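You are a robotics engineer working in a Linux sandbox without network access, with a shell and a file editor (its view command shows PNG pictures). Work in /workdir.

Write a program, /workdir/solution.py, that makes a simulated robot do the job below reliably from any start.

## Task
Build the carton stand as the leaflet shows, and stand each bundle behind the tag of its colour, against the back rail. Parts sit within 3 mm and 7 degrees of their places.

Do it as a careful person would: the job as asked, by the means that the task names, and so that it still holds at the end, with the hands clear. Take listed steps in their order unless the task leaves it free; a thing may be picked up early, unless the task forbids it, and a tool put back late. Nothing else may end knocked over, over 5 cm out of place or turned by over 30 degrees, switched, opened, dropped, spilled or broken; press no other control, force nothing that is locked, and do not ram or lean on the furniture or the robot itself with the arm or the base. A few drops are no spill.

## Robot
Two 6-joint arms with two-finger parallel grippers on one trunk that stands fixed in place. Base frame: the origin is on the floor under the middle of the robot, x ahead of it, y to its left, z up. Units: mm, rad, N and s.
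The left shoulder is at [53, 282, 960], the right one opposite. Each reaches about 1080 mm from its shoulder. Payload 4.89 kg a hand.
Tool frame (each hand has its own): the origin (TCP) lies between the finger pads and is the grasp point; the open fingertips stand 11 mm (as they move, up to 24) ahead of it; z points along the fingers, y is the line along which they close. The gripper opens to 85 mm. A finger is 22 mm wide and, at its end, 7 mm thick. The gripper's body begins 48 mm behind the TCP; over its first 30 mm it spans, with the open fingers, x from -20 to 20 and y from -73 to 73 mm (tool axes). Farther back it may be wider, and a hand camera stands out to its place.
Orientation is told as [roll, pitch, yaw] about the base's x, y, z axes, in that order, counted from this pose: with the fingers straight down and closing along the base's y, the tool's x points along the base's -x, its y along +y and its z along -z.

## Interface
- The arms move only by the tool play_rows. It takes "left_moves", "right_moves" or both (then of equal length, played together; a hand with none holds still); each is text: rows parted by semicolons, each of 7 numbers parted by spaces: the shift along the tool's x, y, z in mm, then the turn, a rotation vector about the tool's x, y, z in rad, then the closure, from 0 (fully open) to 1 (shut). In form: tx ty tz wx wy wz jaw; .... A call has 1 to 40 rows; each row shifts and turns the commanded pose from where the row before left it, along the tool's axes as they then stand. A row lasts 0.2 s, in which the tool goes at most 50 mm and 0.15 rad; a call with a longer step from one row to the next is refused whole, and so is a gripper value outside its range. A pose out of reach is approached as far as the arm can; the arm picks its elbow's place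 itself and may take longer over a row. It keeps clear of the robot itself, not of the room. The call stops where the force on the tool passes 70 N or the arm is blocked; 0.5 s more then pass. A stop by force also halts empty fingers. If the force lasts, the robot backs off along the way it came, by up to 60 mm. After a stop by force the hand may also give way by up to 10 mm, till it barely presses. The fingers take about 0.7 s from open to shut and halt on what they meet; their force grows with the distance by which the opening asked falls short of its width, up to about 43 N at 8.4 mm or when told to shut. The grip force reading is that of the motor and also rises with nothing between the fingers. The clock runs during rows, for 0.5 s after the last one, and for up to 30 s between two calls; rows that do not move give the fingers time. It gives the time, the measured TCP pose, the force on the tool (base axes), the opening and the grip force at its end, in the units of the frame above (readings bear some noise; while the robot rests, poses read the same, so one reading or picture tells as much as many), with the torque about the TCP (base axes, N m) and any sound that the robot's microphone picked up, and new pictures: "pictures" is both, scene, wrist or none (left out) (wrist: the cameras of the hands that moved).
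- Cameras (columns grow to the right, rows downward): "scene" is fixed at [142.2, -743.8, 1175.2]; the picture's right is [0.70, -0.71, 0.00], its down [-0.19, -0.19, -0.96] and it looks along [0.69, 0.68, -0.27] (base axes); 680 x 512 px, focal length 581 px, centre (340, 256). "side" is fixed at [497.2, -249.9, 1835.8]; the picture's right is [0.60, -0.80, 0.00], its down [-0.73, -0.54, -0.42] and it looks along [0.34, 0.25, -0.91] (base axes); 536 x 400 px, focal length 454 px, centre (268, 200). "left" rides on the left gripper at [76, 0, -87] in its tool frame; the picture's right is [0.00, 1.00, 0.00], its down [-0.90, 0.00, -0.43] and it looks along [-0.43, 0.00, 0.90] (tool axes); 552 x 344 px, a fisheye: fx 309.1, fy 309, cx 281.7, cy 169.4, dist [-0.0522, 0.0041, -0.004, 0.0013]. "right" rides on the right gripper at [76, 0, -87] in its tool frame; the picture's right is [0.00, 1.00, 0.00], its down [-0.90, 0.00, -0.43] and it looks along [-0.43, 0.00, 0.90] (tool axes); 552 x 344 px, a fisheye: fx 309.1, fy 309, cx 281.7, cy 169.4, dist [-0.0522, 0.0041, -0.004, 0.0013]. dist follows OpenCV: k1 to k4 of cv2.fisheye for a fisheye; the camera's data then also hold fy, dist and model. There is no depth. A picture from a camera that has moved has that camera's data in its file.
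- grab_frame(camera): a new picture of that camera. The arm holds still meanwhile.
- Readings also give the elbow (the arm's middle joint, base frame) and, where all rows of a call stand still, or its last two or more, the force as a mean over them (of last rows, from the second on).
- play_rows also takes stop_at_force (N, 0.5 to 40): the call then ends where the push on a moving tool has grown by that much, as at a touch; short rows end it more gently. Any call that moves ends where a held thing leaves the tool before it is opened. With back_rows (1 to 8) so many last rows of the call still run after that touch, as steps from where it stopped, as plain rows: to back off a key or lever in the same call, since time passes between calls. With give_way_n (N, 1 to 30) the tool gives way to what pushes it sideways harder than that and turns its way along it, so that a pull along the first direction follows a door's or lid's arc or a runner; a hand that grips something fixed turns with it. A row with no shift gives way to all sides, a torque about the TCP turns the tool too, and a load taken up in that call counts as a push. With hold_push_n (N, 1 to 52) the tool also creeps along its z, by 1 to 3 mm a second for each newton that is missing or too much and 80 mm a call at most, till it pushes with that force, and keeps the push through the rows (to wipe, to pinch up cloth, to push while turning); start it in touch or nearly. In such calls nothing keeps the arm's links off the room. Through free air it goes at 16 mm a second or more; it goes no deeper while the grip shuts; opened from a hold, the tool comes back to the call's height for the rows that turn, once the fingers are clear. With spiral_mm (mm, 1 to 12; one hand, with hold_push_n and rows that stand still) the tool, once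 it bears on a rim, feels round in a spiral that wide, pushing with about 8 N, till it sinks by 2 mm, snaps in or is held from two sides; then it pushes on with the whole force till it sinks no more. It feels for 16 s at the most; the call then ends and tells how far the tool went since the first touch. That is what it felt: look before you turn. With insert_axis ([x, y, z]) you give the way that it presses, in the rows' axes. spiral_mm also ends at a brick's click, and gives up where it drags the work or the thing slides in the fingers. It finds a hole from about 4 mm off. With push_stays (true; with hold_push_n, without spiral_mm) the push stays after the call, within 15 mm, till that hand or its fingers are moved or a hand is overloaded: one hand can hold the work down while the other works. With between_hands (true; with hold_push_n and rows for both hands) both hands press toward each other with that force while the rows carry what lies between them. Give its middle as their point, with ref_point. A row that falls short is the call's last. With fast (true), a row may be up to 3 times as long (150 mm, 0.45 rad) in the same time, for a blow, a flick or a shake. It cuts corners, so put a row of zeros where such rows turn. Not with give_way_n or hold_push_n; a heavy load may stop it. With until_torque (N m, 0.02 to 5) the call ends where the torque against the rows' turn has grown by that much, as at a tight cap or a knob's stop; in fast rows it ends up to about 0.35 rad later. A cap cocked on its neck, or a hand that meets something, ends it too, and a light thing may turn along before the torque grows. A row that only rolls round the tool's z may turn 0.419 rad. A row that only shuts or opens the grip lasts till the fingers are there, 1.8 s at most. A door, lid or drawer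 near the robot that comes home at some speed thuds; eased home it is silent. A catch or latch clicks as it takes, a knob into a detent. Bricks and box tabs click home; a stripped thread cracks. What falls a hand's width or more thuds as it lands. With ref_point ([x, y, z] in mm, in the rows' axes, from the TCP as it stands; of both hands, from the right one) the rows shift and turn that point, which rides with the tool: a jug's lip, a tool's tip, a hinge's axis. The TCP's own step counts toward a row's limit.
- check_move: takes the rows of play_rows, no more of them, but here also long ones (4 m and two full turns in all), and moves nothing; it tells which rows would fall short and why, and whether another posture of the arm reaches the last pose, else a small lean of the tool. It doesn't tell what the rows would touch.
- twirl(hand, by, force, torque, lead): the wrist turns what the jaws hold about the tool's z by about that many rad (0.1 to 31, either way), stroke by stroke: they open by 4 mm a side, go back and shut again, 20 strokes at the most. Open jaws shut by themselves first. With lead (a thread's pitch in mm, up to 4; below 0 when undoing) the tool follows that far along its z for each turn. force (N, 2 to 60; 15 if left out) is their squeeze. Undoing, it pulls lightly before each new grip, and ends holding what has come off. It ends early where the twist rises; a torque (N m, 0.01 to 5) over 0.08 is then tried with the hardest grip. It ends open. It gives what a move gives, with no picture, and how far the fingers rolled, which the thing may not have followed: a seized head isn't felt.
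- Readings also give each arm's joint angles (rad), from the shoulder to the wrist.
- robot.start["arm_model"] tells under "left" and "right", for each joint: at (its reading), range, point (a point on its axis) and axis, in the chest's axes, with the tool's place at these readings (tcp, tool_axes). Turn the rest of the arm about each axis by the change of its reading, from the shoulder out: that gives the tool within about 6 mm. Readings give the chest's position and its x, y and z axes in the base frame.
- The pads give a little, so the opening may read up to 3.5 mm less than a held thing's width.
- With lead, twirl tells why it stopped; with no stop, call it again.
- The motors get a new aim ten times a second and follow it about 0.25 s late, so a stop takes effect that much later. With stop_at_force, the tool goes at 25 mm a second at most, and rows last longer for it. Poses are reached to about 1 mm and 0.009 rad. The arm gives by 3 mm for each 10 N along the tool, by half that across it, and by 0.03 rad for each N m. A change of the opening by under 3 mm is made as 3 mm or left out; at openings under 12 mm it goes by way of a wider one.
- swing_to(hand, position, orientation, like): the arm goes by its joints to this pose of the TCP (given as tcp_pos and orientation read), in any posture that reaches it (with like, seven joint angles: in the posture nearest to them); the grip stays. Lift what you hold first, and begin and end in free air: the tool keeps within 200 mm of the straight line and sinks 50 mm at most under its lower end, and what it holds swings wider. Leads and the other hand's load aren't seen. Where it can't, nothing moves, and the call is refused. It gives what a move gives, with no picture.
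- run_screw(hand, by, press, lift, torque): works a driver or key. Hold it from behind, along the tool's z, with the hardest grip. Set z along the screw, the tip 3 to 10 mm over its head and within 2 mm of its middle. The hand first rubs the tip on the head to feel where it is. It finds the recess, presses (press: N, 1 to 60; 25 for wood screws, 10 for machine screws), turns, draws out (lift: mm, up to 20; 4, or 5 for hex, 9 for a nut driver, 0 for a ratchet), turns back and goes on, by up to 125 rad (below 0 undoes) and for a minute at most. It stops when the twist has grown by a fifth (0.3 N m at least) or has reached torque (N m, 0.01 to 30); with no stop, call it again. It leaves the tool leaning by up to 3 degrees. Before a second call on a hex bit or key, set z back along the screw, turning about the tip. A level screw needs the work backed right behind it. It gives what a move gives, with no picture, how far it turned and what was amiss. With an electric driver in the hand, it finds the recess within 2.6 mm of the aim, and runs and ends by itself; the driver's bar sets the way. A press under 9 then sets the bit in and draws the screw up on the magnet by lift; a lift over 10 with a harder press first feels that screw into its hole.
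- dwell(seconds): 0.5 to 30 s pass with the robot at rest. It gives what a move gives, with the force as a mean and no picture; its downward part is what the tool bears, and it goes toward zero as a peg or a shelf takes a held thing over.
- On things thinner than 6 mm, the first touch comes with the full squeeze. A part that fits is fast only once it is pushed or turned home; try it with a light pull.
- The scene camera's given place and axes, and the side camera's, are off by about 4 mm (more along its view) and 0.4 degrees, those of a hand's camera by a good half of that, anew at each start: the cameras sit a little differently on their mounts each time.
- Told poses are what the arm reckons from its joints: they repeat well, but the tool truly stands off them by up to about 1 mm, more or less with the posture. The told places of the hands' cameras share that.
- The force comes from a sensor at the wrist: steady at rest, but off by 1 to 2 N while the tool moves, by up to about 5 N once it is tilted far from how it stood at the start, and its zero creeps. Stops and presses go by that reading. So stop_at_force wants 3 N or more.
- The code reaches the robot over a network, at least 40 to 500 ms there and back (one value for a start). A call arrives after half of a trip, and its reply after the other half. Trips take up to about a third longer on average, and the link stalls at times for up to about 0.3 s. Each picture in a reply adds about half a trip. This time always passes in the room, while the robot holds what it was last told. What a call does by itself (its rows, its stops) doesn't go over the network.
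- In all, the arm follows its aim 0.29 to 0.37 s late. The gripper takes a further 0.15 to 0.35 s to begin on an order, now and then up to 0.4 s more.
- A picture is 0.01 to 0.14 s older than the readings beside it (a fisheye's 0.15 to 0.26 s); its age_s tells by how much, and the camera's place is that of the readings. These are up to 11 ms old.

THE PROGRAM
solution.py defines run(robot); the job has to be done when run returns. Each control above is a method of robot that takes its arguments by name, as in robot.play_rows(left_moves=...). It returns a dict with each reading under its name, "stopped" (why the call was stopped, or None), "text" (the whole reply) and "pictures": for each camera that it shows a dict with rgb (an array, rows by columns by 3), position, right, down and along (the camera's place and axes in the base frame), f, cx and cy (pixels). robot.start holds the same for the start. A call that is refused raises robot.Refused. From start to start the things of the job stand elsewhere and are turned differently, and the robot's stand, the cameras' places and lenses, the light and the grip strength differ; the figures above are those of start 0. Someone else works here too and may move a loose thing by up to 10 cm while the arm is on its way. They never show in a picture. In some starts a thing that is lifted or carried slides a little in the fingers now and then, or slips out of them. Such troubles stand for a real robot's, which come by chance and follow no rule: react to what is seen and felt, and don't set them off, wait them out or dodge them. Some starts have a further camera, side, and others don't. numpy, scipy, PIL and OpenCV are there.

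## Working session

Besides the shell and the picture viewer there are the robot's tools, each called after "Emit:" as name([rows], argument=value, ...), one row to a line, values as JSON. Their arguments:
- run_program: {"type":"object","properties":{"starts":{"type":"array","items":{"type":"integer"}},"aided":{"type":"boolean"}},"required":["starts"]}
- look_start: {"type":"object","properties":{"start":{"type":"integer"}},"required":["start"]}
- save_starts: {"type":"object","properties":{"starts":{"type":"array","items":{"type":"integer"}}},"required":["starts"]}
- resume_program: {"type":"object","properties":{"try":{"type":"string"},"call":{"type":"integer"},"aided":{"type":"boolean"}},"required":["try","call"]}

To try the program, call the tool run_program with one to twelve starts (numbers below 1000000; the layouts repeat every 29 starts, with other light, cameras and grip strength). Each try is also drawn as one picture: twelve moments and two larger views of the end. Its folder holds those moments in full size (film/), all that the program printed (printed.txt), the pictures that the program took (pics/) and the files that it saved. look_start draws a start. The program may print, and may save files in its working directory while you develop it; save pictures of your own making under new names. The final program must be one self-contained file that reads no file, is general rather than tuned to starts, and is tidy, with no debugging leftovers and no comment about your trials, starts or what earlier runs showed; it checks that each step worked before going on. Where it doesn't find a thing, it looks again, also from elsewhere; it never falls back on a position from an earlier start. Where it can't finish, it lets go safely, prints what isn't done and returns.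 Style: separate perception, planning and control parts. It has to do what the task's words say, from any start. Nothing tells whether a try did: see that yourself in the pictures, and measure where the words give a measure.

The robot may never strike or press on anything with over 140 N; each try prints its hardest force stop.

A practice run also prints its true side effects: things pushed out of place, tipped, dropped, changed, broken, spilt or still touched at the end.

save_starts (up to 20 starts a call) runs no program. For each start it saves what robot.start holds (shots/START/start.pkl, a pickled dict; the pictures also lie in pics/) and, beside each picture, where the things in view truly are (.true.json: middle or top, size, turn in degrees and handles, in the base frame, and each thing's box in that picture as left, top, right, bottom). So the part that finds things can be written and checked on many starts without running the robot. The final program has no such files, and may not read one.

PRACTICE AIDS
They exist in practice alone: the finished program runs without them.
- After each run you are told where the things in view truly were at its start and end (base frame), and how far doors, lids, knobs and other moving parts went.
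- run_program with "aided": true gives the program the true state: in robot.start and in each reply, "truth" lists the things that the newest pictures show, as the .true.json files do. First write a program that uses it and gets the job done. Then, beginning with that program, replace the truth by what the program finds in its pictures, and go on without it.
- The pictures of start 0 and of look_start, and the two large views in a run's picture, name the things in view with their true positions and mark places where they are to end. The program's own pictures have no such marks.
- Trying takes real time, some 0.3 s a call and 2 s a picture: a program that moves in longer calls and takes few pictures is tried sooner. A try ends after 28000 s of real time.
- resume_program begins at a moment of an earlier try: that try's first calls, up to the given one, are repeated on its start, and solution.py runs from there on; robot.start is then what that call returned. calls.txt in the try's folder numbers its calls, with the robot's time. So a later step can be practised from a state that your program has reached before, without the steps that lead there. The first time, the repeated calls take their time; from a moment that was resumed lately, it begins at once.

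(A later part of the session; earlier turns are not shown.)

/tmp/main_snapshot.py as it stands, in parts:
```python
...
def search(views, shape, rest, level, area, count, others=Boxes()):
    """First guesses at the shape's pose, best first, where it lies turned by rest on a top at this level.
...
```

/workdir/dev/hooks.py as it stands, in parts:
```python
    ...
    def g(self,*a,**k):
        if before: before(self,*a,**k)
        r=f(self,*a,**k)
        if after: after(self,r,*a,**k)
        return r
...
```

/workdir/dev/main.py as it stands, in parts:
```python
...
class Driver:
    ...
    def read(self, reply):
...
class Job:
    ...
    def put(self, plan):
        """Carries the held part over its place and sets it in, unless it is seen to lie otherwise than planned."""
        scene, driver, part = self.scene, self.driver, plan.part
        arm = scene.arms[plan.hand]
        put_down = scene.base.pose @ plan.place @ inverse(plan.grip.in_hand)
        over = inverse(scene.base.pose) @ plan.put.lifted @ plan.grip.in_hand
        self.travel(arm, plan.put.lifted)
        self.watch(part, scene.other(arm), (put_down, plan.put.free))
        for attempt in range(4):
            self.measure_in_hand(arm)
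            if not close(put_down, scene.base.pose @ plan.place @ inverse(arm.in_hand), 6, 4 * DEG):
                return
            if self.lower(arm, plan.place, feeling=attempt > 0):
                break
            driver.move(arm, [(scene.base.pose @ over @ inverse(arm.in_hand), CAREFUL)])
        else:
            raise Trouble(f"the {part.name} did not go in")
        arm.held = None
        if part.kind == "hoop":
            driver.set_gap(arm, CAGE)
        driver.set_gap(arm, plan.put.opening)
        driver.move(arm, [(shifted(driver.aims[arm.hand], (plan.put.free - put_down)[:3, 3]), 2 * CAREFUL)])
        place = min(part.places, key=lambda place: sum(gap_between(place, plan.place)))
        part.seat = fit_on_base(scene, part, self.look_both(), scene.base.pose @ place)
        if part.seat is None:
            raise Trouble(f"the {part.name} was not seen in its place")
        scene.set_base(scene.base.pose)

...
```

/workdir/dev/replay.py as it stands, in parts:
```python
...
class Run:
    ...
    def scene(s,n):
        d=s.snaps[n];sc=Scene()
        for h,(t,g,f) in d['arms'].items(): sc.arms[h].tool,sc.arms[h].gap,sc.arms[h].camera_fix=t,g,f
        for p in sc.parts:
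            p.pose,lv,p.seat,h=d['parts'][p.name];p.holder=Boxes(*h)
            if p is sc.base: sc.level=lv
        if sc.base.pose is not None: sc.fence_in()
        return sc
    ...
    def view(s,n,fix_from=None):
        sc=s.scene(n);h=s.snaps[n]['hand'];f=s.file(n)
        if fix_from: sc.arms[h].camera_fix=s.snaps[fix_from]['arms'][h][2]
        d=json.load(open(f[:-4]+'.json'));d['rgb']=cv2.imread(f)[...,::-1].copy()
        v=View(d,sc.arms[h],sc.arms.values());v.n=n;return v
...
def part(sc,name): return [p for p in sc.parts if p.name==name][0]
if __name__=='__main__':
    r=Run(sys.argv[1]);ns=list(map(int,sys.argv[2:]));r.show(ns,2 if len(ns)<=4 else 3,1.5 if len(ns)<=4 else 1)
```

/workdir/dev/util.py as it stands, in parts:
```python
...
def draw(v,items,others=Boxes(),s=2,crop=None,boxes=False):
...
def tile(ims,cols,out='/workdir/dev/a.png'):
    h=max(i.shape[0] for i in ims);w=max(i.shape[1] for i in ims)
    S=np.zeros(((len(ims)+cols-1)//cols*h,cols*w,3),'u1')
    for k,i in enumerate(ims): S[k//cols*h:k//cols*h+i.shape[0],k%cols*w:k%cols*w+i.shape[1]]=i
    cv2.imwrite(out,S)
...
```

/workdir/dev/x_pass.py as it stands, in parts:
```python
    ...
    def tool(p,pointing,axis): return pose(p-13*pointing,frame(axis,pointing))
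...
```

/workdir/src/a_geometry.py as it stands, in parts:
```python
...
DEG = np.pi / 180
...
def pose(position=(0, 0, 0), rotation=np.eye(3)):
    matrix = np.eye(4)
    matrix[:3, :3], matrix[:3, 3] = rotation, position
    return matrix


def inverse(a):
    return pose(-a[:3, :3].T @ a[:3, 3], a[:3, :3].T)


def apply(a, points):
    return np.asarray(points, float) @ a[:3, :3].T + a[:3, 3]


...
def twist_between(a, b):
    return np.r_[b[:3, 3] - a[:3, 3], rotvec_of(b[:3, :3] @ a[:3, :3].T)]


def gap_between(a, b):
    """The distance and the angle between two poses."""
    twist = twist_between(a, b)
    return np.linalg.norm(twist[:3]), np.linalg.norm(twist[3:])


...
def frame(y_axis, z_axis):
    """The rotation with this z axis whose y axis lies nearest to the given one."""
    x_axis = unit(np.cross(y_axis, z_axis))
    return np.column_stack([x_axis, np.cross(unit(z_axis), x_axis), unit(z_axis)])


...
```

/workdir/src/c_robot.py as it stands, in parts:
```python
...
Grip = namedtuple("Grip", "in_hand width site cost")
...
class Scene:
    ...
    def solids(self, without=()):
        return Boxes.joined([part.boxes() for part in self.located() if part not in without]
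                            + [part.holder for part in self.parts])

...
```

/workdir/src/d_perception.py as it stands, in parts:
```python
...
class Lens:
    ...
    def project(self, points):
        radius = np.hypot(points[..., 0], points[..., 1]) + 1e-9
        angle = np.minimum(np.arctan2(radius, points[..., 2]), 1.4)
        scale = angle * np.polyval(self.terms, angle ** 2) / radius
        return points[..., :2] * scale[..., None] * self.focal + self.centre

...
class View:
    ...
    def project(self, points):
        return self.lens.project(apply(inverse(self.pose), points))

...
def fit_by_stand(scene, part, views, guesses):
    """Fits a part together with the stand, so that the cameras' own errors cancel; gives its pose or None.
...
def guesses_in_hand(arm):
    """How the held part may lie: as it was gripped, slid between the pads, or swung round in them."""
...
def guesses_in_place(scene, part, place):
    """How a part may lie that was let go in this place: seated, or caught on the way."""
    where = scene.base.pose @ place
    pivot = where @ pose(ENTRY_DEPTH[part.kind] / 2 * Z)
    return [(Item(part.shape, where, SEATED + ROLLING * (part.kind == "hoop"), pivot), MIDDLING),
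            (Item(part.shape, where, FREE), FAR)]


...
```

```bash
cd /workdir/dev; export OMP_NUM_THREADS=1; cat > bench.py <<'E'
"""re-runs the paired-look fits of old runs"""
from replay import *
import re
def pairs(name):
    L=open(Run(name).dir+'/printed.txt').read().split('\n');cur=None;out=[];first=False
    for i,l in enumerate(L):
        if 'PUT ' in l: cur=(l[18:31].strip(),l[32:37].strip());first=True
        m=re.search(r'fit base yellow \[(\d+), (\d+)\] ',l)
        if m and cur and ' fit ' in L[i+1]:
            seat='SEAT' in L[i+2] or 'in its place' in L[i+2]
            if seat or first: out.append((cur,seat,int(m[1]),int(m[2]),L[i+1][L[i+1].index('sup'):L[i+1].index(' sd')]))
            first=False
    return out
def one(r,cur,seat,a,b):
    sc=r.scene(b);p=part(sc,cur[0]);vs=[r.view(a),r.view(b)];arm=sc.arms[cur[1]]
    if seat:
        pl=min(p.places,key=lambda q:sum(gap_between(sc.base.pose@q,p.pose)));g=guesses_in_place(sc,p,pl)
    else:
        site=inverse(p.pose)@arm.tool@pose((0,0,13))
        if p.kind=='hoop': site=pose(site[:3,3],frame(site[:3,1],np.cross(X,site[:3,1])))
        arm.held=p;arm.grip=Grip(inverse(arm.tool)@p.pose,6,site,0);g=guesses_in_hand(arm)
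    log=[];_f=main.fit
    def f(*a,**k):
        x=_f(*a,**k);log.append('%.2f/%d %.2f/%d'%(x[0].support,x[0].count,x[-1].support,x[-1].count));return x
    main.fit=f;b0=sc.base.pose;w=fit_by_stand(sc,p,vs,g);main.fit=_f
    d=None if w is None else twist_between(inverse(b0)@g[0][0].guess,inverse(sc.base.pose)@w) if seat else twist_between(g[0][0].guess,w)
    return sc,p,w,vs,(None if w is None else np.round(np.r_[d[:3],d[3:]/DEG],1)),log
if __name__=='__main__':
  for name in sys.argv[2:]:
    r=Run(name)
    for cur,seat,a,b,old in pairs(name):
        if seat!=(sys.argv[1]=='seat'): continue
        t=time.time();sc,p,w,vs,d,log=one(r,cur,seat,a,b)
        print(name[-1],b,'%-13s %s'%(cur[0],cur[1][0]),d,log[:3],len(log),'%.1fs'%(time.time()-t))
E
(python bench.py hand 011_start0 011_start1 011_start3 > b1.txt &  python bench.py hand 011_start2 011_start4 011_start5 > b2.txt; wait); cat b1.txt b2.txt
```

```text
0 46 hoop 5        r [-0.  -0.2 -0.5  0.  -0.2 -0. ] ['1.00/253 0.94/142'] 1 0.3s
0 64 hoop 4        r [-0.5 -0.6 -0.5 -0.2 -0.   0.1] ['0.97/355 0.94/126'] 1 0.3s
0 80 hoop 4        r [ 0.5 -0.2  0.4 -0.   0.   0.1] ['1.00/363 0.92/140'] 1 0.3s
0 98 hoop 2        l [ 1.3 -0.6 -0.4 -0.   0.   0. ] ['0.99/503 0.78/128', '0.99/500 0.95/130'] 2 0.4s
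0 121 hoop 1        l [0.9 0.1 0.4 0.3 0.  0.1] ['0.98/595 0.95/138'] 1 0.3s
0 138 hoop 3        l [ 0.8 -0.3 -0.2  0.2 -0.1  0.2] ['0.99/579 0.97/146'] 1 0.3s
0 156 back rail     r [ 0.4  0.7  1.5  0.3 -0.  -0. ] ['0.99/548 0.97/124'] 1 0.3s
0 187 green tag     l [ 0.2 -0.3 -0.   0.2 -0.   0. ] ['0.89/814 0.91/93', '0.89/814 0.92/93', '0.89/814 0.93/92'] 6 1.3s
0 204 blue tag      l [-0.5 -0.8  0.2 -0.2  0.   0. ] ['0.93/766 0.88/92', '0.93/770 0.89/91', '0.93/770 0.88/90'] 6 1.4s
0 221 orange tag    r [ 1.  -0.3  0.1 -0.2  0.   0.1] ['0.88/820 0.73/92', '0.92/830 0.87/92', '0.92/825 0.83/93'] 6 1.5s
0 238 red tag       l [ 0.4 -0.9 -0.3  0.1  0.  -0. ] ['0.92/513 0.89/93', '0.92/515 0.91/93', '0.92/516 0.91/93'] 6 1.1s
0 255 orange bundle r [ 0.5  0.4  0.1  0.2  0.1 -0. ] ['0.96/741 1.00/208'] 1 0.3s
0 272 red bundle    r [ 0.4  0.3  0.8  0.2 -0.  -0.2] ['0.88/651 1.00/156'] 1 0.3s
0 290 green bundle  r [ 0.7 -0.2  0.2 -0.1  0.   0.1] ['0.94/698 1.00/180'] 1 0.4s
0 307 blue bundle   r [ 0.4  0.   0.3 -0.1  0.1  0. ] ['0.91/584 0.99/192'] 1 0.4s
1 46 hoop 4        r [ 0.4 -0.2 -0.5 -0.2 -0.1 -0. ] ['1.00/252 0.92/143'] 1 0.2s
1 64 hoop 5        r [ 0.3 -0.2 -0.3 -0.2 -0.1  0.1] ['0.99/369 0.97/148'] 1 0.2s
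1 82 hoop 3        l [ 0.1 -0.3 -0.6 -0.2  0.2 -0.1] ['1.00/509 0.95/138'] 1 0.3s
1 99 hoop 2        l [ 0.2 -0.1 -0.2  0.   0.2 -0. ] ['1.00/592 0.89/131'] 1 0.3s
1 115 hoop 1        l [-0.2 -0.3 -0.2 -0.1  0.1  0. ] ['0.99/695 0.93/136'] 1 0.3s
1 126 hoop 1        l [-0.1 -0.5 -0.5 -0.1 -0.   0. ] ['0.98/602 0.90/138'] 1 0.3s
1 144 back rail     r [-0.8 -0.4  0.2 -0.2 -0.1 -0.1] ['0.97/518 1.00/101'] 1 0.3s
1 161 green tag     r [-0.4 -1.2 -0.8 -0.1 -0.3 -0.1] ['0.96/597 0.71/90', '0.96/598 0.70/90', '0.96/597 0.70/90'] 6 1.0s
1 178 blue tag      l [-0.3 -0.8 -0.2 -0.  -0.2  0.1] ['0.89/759 0.94/89', '0.90/758 0.93/89', '0.90/756 0.92/88'] 6 1.3s
1 195 orange tag    l [-0.3 -0.4 -0.2 -0.1 -0.2  0. ] ['0.91/704 0.93/90'] 1 0.3s
1 212 red tag       l [ 0.  -0.3  0.2  0.1  0.  -0. ] ['0.92/437 0.94/88'] 1 0.3s
1 229 orange bundle r [ 0.3 -0.1  0.3 -0.1  0.   0. ] ['0.94/711 1.00/188'] 1 0.3s
1 245 red bundle    r [ 0.2 -0.  -0.1 -0.   0.  -0.2] ['0.92/838 1.00/125'] 1 0.3s
1 263 green bundle  r [ 0.4 -0.   0.5 -0.2 -0.1 -0. ] ['0.97/605 1.00/188'] 1 0.4s
1 273 green bundle  r [ 0.5 -0.1  0.4 -0.1 -0.1  0. ] ['0.97/602 1.00/188'] 1 0.4s
1 283 green bundle  r [ 0.5 -0.1  0.6 -0.1 -0.1  0. ] ['0.97/604 1.00/185'] 1 0.4s
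1 293 green bundle  r [ 0.3 -0.   0.6 -0.1 -0.   0. ] ['0.97/600 1.00/188'] 1 0.4s
3 45 hoop 5        l [ 0.4  0.1  0.1 -0.3  0.1 -0.1] ['1.00/217 0.98/133'] 1 0.2s
3 62 hoop 5        l [-0.1 -0.3 -0.3 -0.2  0.1  0.2] ['1.00/215 0.95/138'] 1 0.2s
2 46 hoop 5        r [-0.3  0.1 -0.7 -0.4 -0.2 -0. ] ['1.00/262 0.93/150'] 1 0.3s
2 64 hoop 3        r [-0.4  0.2 -0.5 -0.4 -0.1  0. ] ['0.99/367 0.92/143'] 1 0.3s
2 80 hoop 3        r [ 0.2 -0.1  0.2 -0.5  0.1  0. ] ['1.00/333 0.85/121'] 1 0.3s
2 95 hoop 3        r [-0.2 -0.1 -0.  -0.8  0.2 -0. ] ['1.00/330 0.87/122'] 1 0.3s
2 113 hoop 2        l [ 0.3 -0.4 -0.7 -0.1  0.1  0. ] ['1.00/509 0.95/133'] 1 0.3s
2 129 hoop 1        l [ 0.4 -0.2  0.2 -0.5 -0.  -0.1] ['1.00/633 0.86/140'] 1 0.3s
2 146 hoop 4        l [-0.1 -0.4 -0.4 -0.3  0.1 -0. ] ['0.98/624 0.84/134', '0.98/625 0.84/134', '0.98/626 0.54/140'] 8 1.4s
2 161 hoop 4        l [-0.   0.   3.4 -0.3  0.1 -0. ] ['0.98/629 0.52/130', '0.98/632 0.90/134'] 2 0.5s
2 179 back rail     r [-0.  -0.2 -0.1  0.2  0.  -0.1] ['0.96/672 0.99/156'] 1 0.3s
2 195 green tag     l [ 0.2 -0.6  0.5  0.1  0.1  0. ] ['0.92/859 0.93/91'] 1 0.3s
2 212 blue tag      l [ 0.1 -0.7 -0.5 -0.  -0.1  0.1] ['0.87/757 0.90/69', '0.90/760 0.88/69', '0.91/760 0.88/69'] 6 1.3s
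2 229 orange tag    l [-0.2 -0.5 -0.4 -0.1 -0.1  0.1] ['0.92/715 0.93/70'] 1 0.3s
2 265 red tag       l [-0.1 -0.3 -0.2 -0.   0.   0. ] ['0.93/502 0.93/89'] 1 0.3s
2 295 red tag       r [-0.2 -0.8 -1.1 -0.  -0.1  0. ] ['0.92/798 0.90/92', '0.94/795 0.81/93', '0.94/796 0.83/93'] 6 1.4s
2 311 orange bundle r [ 0.3  0.6 -2.6  0.1  0.   0.2] ['0.90/653 1.00/182'] 1 0.3s
2 328 red bundle    r [ 0.3  0.   0.3 -0.2  0.  -0.1] ['0.91/633 0.99/178'] 1 0.3s
2 346 green bundle  r [ 0.9 -0.   0.4 -0.1 -0.3  0. ] ['0.95/698 1.00/178'] 1 0.4s
2 363 blue bundle   r [ 0.8  0.1  0.8 -0.4 -0.1 -0. ] ['0.91/478 1.00/192'] 1 0.4s
2 379 red bundle    r [-0.  -0.1 -0.2 -0.4 -0.2 -0.1] ['0.90/644 1.00/217'] 1 0.4s
4 46 hoop 4        r [ 0.   0.1 -0.4 -0.2 -0.1  0.1] ['1.00/253 0.95/141'] 1 0.2s
4 62 hoop 4        r [  0.6 -19.9   3.3 -14.4  -0.4  -0.3] ['0.99/317 0.40/129', '1.00/333 0.97/121'] 2 0.3s
4 66 hoop 4        r [-0.4 -0.2 -0.4 -0.2  0.3  0. ] ['1.00/261 0.92/143'] 1 0.2s
4 84 hoop 5        r [ 0.1  0.3 -0.1  0.2 -0.1 -0.1] ['0.98/350 0.97/130'] 1 0.2s
4 102 hoop 2        l [-0.  -0.1  0.3 -0.   0.2 -0.2] ['1.00/513 0.97/131'] 1 0.3s
4 119 hoop 3        l [ 0.3 -0.4 -0.3 -0.   0.1  0. ] ['1.00/615 0.97/146'] 1 0.3s
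4 136 hoop 3        r [ 0.1  0.6  0.4  0.5 -0.1 -0.1] ['0.99/518 0.98/144'] 1 0.3s
4 154 hoop 1        l [ 0.1 -0.1 -0.4  0.1  0.   0. ] ['0.99/585 0.94/147'] 1 0.3s
4 172 back rail     r [-0.1  0.2  0.  -0.2 -0.1  0. ] ['0.97/387 0.91/151'] 1 0.3s
5 45 hoop 5        r [-0.1  0.1 -0.3 -0.2 -0.1 -0.2] ['1.00/254 0.94/145'] 1 0.2s
5 63 hoop 4        l [ 0.1  0.1 -0.1 -0.2 -0.   0. ] ['0.99/437 0.99/147'] 1 0.3s
5 80 hoop 2        l [ 0.2 -0.1 -0.5 -0.3  0.  -0.1] ['1.00/528 0.93/136'] 1 0.3s
5 96 hoop 3        l [ 0.2 -0.1  0.2  0.   0.1 -0. ] ['0.99/682 0.96/134'] 1 0.3s
5 113 hoop 1        l [ 0.2 -0.2 -0.8 -0.2  0.  -0.1] ['0.98/597 0.90/138'] 1 0.3s
5 128 hoop 1        l [-0.1  0.2 -3.7 -0.1 -0.2 -0. ] ['0.98/597 0.50/135', '0.98/597 0.89/138'] 2 0.4s
5 146 back rail     r [ 0.1  0.6  0.4  0.4 -0.  -0. ] ['0.93/553 0.99/145'] 1 0.3s
5 163 green tag     l [ 0.3 -0.5  0.3  0.   0.4  0. ] ['0.90/736 0.84/90', '0.90/735 0.85/92', '0.90/736 0.86/91'] 6 1.2s
5 180 blue tag      l [ 0.1 -0.7  0.3  0.   0.4 -0. ] ['0.92/726 0.92/92'] 1 0.3s
5 197 orange tag    r [-0.4 -0.2 -0.6 -0.2 -0.1 -0.1] ['0.88/787 0.89/93', '0.88/785 0.89/92', '0.88/784 0.90/92'] 6 1.4s
5 214 red tag       l [ 0.4 -0.3 -0.3  0.   0.   0. ] ['0.96/438 0.91/88'] 1 0.3s
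5 231 orange bundle r [ 0.1 -0.3  0.  -0.1 -0.  -0. ] ['0.94/690 0.99/185'] 1 0.4s
5 248 red bundle    r [ 0.1 -0.  -0.1 -0.   0.1 -0.2] ['0.94/708 0.99/193'] 1 0.4s
5 266 green bundle  r [ 0.8 -0.1  0.1 -0.3 -0.1 -0.1] ['0.98/591 1.00/188'] 1 0.4s
5 276 green bundle  r [ 0.7 -0.1  0.  -0.3 -0.2 -0.1] ['0.98/594 1.00/189'] 1 0.4s
5 286 green bundle  r [ 1.  -0.2  0.1 -0.3 -0.3 -0.1] ['0.98/597 1.00/191'] 1 0.4s
5 296 green bundle  r [ 0.8  0.1 -0.  -0.2 -0.2 -0.1] ['0.97/586 1.00/190'] 1 0.4s
5 306 green bundle  r [ 0.8  0.1 -0.1 -0.2 -0.2 -0.1] ['0.98/603 1.00/190'] 1 0.4s
```

```bash
cd /workdir/dev; export OMP_NUM_THREADS=1; (python bench.py seat 011_start0 011_start1 011_start3 > b1.txt &  python bench.py seat 011_start2 011_start4 011_start5 > b2.txt; wait); cat b1.txt b2.txt | cut -c1-110; cat > fitshow.py <<'E'
"""fitshow.py RUN n [n..]: re-run the paired fit that ends at look n; crops round the part"""
from bench import *
ims=[]
for arg in sys.argv[1:]:
  name,n=arg.split(':');r=Run(name)
  for cur,seat,a,b,old in pairs(name):
    if b==int(n):
        sc,p,w,vs,d,log=one(r,cur,seat,a,b);print(d,log)
        if w is None: w=p.pose
        for v in vs:
            c=v.project(apply(w,p.shape.middle)).astype(int);R=60 if p.kind=='tag' else 120;s=480//(2*R)
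            x,y=np.clip(c[0]-R,0,552-2*R),np.clip(c[1]-R,0,344-2*R)
            ims.append(draw(v,[(p.shape,w)],sc.solids(without=[p]),s=s,crop=(x,y,x+2*R,y+2*R)))
tile(ims,2)
E
python fitshow.py 011_start1:161 011_start0:221
```

```text
0 53 hoop 5        r [ 0.5  0.2 -0.6 -0.1 -0.1 -0.1] ['1.00/245 0.98/154'] 1 0.3s
0 71 hoop 4        r [ 0.6  0.8 -0.7  4.  -0.1 -0. ] ['0.97/379 0.75/150', '0.97/370 0.89/158'] 2 0.4s
0 87 hoop 4        r [ 0.6 -0.1 -0.6  1.5 -0.   0. ] ['0.98/367 0.98/141'] 1 0.3s
0 111 hoop 2        l [ 0.3  0.4 -0.6  2.6  0.1  0.1] ['0.99/486 0.99/145'] 1 0.3s
0 128 hoop 1        l [ 0.2  0.  -0.8 -0.1  0.   0.4] ['0.98/579 0.99/153'] 1 0.3s
0 145 hoop 3        l [ 0.1  0.1 -0.6 -0.3  0.1  0.3] ['0.98/587 0.98/149'] 1 0.3s
0 168 back rail     r [ 1.   0.2  0.  -0.1 -0.3 -0.1] ['0.99/557 0.99/169'] 1 0.3s
0 193 green tag     l [-0.3 -0.2 -0.1  0.2 -0.  -0.5] ['0.89/859 0.97/109'] 1 0.4s
0 210 blue tag      l [-0.1  0.5  0.  -0.1  0.  -0.7] ['0.94/790 0.97/98'] 1 0.4s
0 227 orange tag    r [ 0.3 -0.4 -0.2 -0.   0.1 -0.7] ['0.92/907 0.97/89'] 1 0.4s
0 244 red tag       l [ 0.4  0.4 -0.5 -0.1  0.2  0. ] ['0.93/500 0.97/95'] 1 0.4s
0 262 orange bundle r [ 0.5 -0.4 -0.1  0.   0.1 -0.2] ['0.89/749 1.00/201'] 1 0.5s
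0 279 red bundle    r [-0.2 -0.4  0.3 -0.1  0.   0.3] ['0.93/762 0.99/143'] 1 0.5s
0 297 green bundle  r [-0.6  0.1 -0.3 -0.1 -0.   0.3] ['0.91/806 0.99/175'] 1 0.5s
0 314 blue bundle   r [-0.6  0.3  0.2 -0.2 -0.   0.2] ['0.88/706 1.00/132'] 1 0.5s
1 53 hoop 4        r [ 0.5 -0.1 -0.6 -0.1 -0.   0.1] ['1.00/238 0.99/142'] 1 0.3s
1 71 hoop 5        r [ 0.2 -0.2 -0.8 -0.1 -0.1 -0. ] ['0.98/366 0.99/156'] 1 0.3s
1 89 hoop 3        l [ 0.3 -0.1 -0.5 -0.   0.   0.5] ['1.00/484 0.99/152'] 1 0.3s
1 106 hoop 2        l [ 0.  -0.1 -0.5 -0.  -0.   0.6] ['0.99/571 0.99/152'] 1 0.3s
1 133 hoop 1        l [ 0.2 -0.  -0.5  0.1  0.1 -0.1] ['0.99/620 0.98/135'] 1 0.4s
1 150 back rail     r [-0.4 -0.2  0.  -0.2 -0.1  0.1] ['0.98/574 1.00/158'] 1 0.4s
1 167 green tag     r [-0.2 -0.6 -0.3  0.1 -0.1 -0.4] ['0.96/585 0.94/88'] 1 0.4s
1 184 blue tag      l [-0.1 -0.2 -0.1  0.  -0.1  0. ] ['0.91/761 0.99/92'] 1 0.4s
1 201 orange tag    l [-0.1 -0.1  0.1 -0.1  0.2  0.4] ['0.90/677 0.98/94'] 1 0.4s
1 218 red tag       l [ 0.1 -0.  -0.2 -0.   0.2  0.4] ['0.91/413 0.95/79'] 1 0.4s
1 236 orange bundle r [ 0.7 -0.3  0.  -0.   0.1  0.2] ['0.95/735 0.99/190'] 1 0.4s
1 252 red bundle    r [ 0.3  0.2  0.1 -0.2  0.1  0.3] ['0.93/857 0.99/139'] 1 0.5s
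3 74 hoop 5        l [ 0.7  0.  -0.2  0.1 -0.   0.6] ['1.00/203 0.98/155'] 1 0.3s
2 53 hoop 5        r [ 0.4  0.4 -0.7 -0.1 -0.  -0. ] ['1.00/248 0.99/155'] 1 0.3s
2 71 hoop 3        r [ 0.6  0.2 -0.4  3.2 -0.3  0.1] ['0.99/388 0.64/157', '0.99/389 0.89/167'] 2 0.4s
2 87 hoop 3        r [ 0.6  0.1 -0.6  3.3 -0.2  0.1] ['0.99/330 0.94/148'] 1 0.3s
2 102 hoop 3        r [ 0.   0.4 -0.8 -0.2 -0.1  0. ] ['1.00/325 0.99/137'] 1 0.3s
2 120 hoop 2        l [ 0.4 -0.3 -0.6 -0.   0.2 -0.1] ['1.00/493 1.00/151'] 1 0.3s
2 136 hoop 1        l [ 0.5 -0.3 -0.7 -2.3  0.  -0.1] ['0.99/624 0.96/159'] 1 0.3s
2 153 hoop 4        l [ 0.1 -0.3 -2.4 -1.7  0.1 -0.1] ['0.98/635 0.89/135'] 1 0.3s
2 168 hoop 4        l [ 0.2  0.  -0.8  1.6  0.1 -0. ] ['0.99/627 0.87/149'] 1 0.4s
2 185 back rail     r [-0.2 -1.   0.1  0.1  0.1  0.1] ['0.94/585 1.00/188'] 1 0.4s
2 201 green tag     l [ 0.   0.2 -0.3  0.2  0.3 -0.3] ['0.92/892 0.98/103'] 1 0.4s
2 218 blue tag      l [-0.2  0.1 -0.1  0.1 -0.1 -0. ] ['0.91/765 0.97/94'] 1 0.4s
2 235 orange tag    l [-0.  -0.2 -0.2 -0.1 -0.  -0. ] ['0.92/675 0.97/92'] 1 0.4s
2 271 red tag       l [ 0.2  0.1 -0.6  0.   0.3 -0.4] ['0.92/493 0.97/100'] 1 0.4s
2 301 red tag       r [ 0.2  0.  -0.3 -0.1  0.  -0.5] ['0.95/843 0.95/96'] 1 0.5s
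2 318 orange bundle r [ 0.7 -0.3 -0.4  0.   0.   0.1] ['0.95/732 0.97/157'] 1 0.5s
2 335 red bundle    r [ 0.8  0.9  0.  -0.2 -0.   0.1] ['0.92/641 0.96/136'] 1 0.5s
2 353 green bundle  r [ 0.4  0.5  0.3 -0.  -0.1  0. ] ['0.92/764 0.99/152'] 1 0.5s
2 370 blue bundle   r [ 0.5 -0.3  0.3  0.2 -0.  -0.1] ['0.95/597 0.99/142'] 1 0.5s
2 386 red bundle    r [ 0.3 -0.3 -0.3  0.2 -0.1 -0.1] ['0.93/646 1.00/156'] 1 0.5s
4 53 hoop 4        r [ 0.2  0.4 -0.4  3.3 -0.3  0.1] ['1.00/247 0.93/164'] 1 0.3s
4 73 hoop 4        r [ 0.3 -0.4 -0.6 -0.2 -0.1  0.1] ['1.00/243 0.99/142'] 1 0.3s
4 91 hoop 5        r [ 0.4  0.2 -0.6 -0.1 -0.1  0.2] ['0.97/374 0.99/151'] 1 0.3s
4 109 hoop 2        l [-0.1  0.3 -0.7  2.6  0.2  0.1] ['0.99/492 0.98/151'] 1 0.3s
4 126 hoop 3        l [ 0.  -0.6 -1.  -3.4 -0.1 -0. ] ['1.00/606 0.84/164', '0.99/599 0.98/167'] 2 0.5s
4 143 hoop 3        r [ 0.2 -0.1 -0.6 -1.7 -0.   0. ] ['0.99/566 0.94/162'] 1 0.3s
4 161 hoop 1        l [-0.1  0.2 -0.5 -0.1 -0.1 -0.2] ['0.99/595 0.97/149'] 1 0.3s
4 184 back rail     r [ 0.4  0.9 -0.1 -0.2 -0.   0.1] ['0.97/368 0.99/184'] 1 0.3s
5 52 hoop 5        r [-0.  -0.1 -0.5 -0.1 -0.2 -0.3] ['1.00/244 1.00/154'] 1 0.3s
5 70 hoop 4        l [ 0.4 -0.3 -0.5  0.1  0.1  0.1] ['0.99/423 0.99/156'] 1 0.3s
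5 87 hoop 2        l [ 0.2  0.  -0.7 -0.   0.1  0. ] ['0.99/494 0.99/151'] 1 0.3s
5 103 hoop 3        l [ 0.3  0.1 -0.7  0.1  0.1 -0. ] ['0.99/655 1.00/138'] 1 0.3s
5 120 hoop 1        l [-0.2  0.1  2.4  3.4  0.3  0.1] ['0.99/612 0.51/144', '0.99/612 0.75/161'] 2 0.5s
5 135 hoop 1        l [ 0.2  0.2 -0.5 -0.3  0.  -0. ] ['0.99/613 0.98/132'] 1 0.4s
5 152 back rail     r [ 0.2 -0.2  0.2 -0.  -0.1  0. ] ['0.91/631 1.00/179'] 1 0.4s
5 169 green tag     l [ 0.1  0.4 -0.  -0.1  0.2  0.1] ['0.90/776 0.97/92'] 1 0.4s
5 186 blue tag      l [ 0.3 -0.  -0.3  0.1  0.1  0.1] ['0.92/768 0.95/96'] 1 0.4s
5 203 orange tag    r [-0.4 -0.1 -0.5 -0.2 -0.1  0. ] ['0.88/866 0.96/94'] 1 0.4s
5 220 red tag       l [ 0.5  0.2  0.  -0.   0.1  0.2] ['0.95/458 0.95/84'] 1 0.4s
5 238 orange bundle r [ 0.3  0.9 -0.2 -0.2 -0.1  0.2] ['0.95/725 0.98/187'] 1 0.5s
5 255 red bundle    r [ 0.2 -0.1  0.  -0.1  0.2 -0. ] ['0.94/725 1.00/136'] 1 0.5s
[-0.4 -1.2 -0.8 -0.1 -0.3 -0.1] ['0.96/597 0.71/90', '0.96/598 0.70/90', '0.96/597 0.70/90', '0.96/598 0.70/91', '0.96/596 0.59/88', '0.96/601 0.36/50']
[ 1.  -0.3  0.1 -0.2  0.   0.1] ['0.88/820 0.73/92', '0.92/830 0.87/92', '0.92/825 0.83/93', '0.92/830 0.90/91', '0.92/824 0.52/82', '0.92/827 0.26/54']
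```

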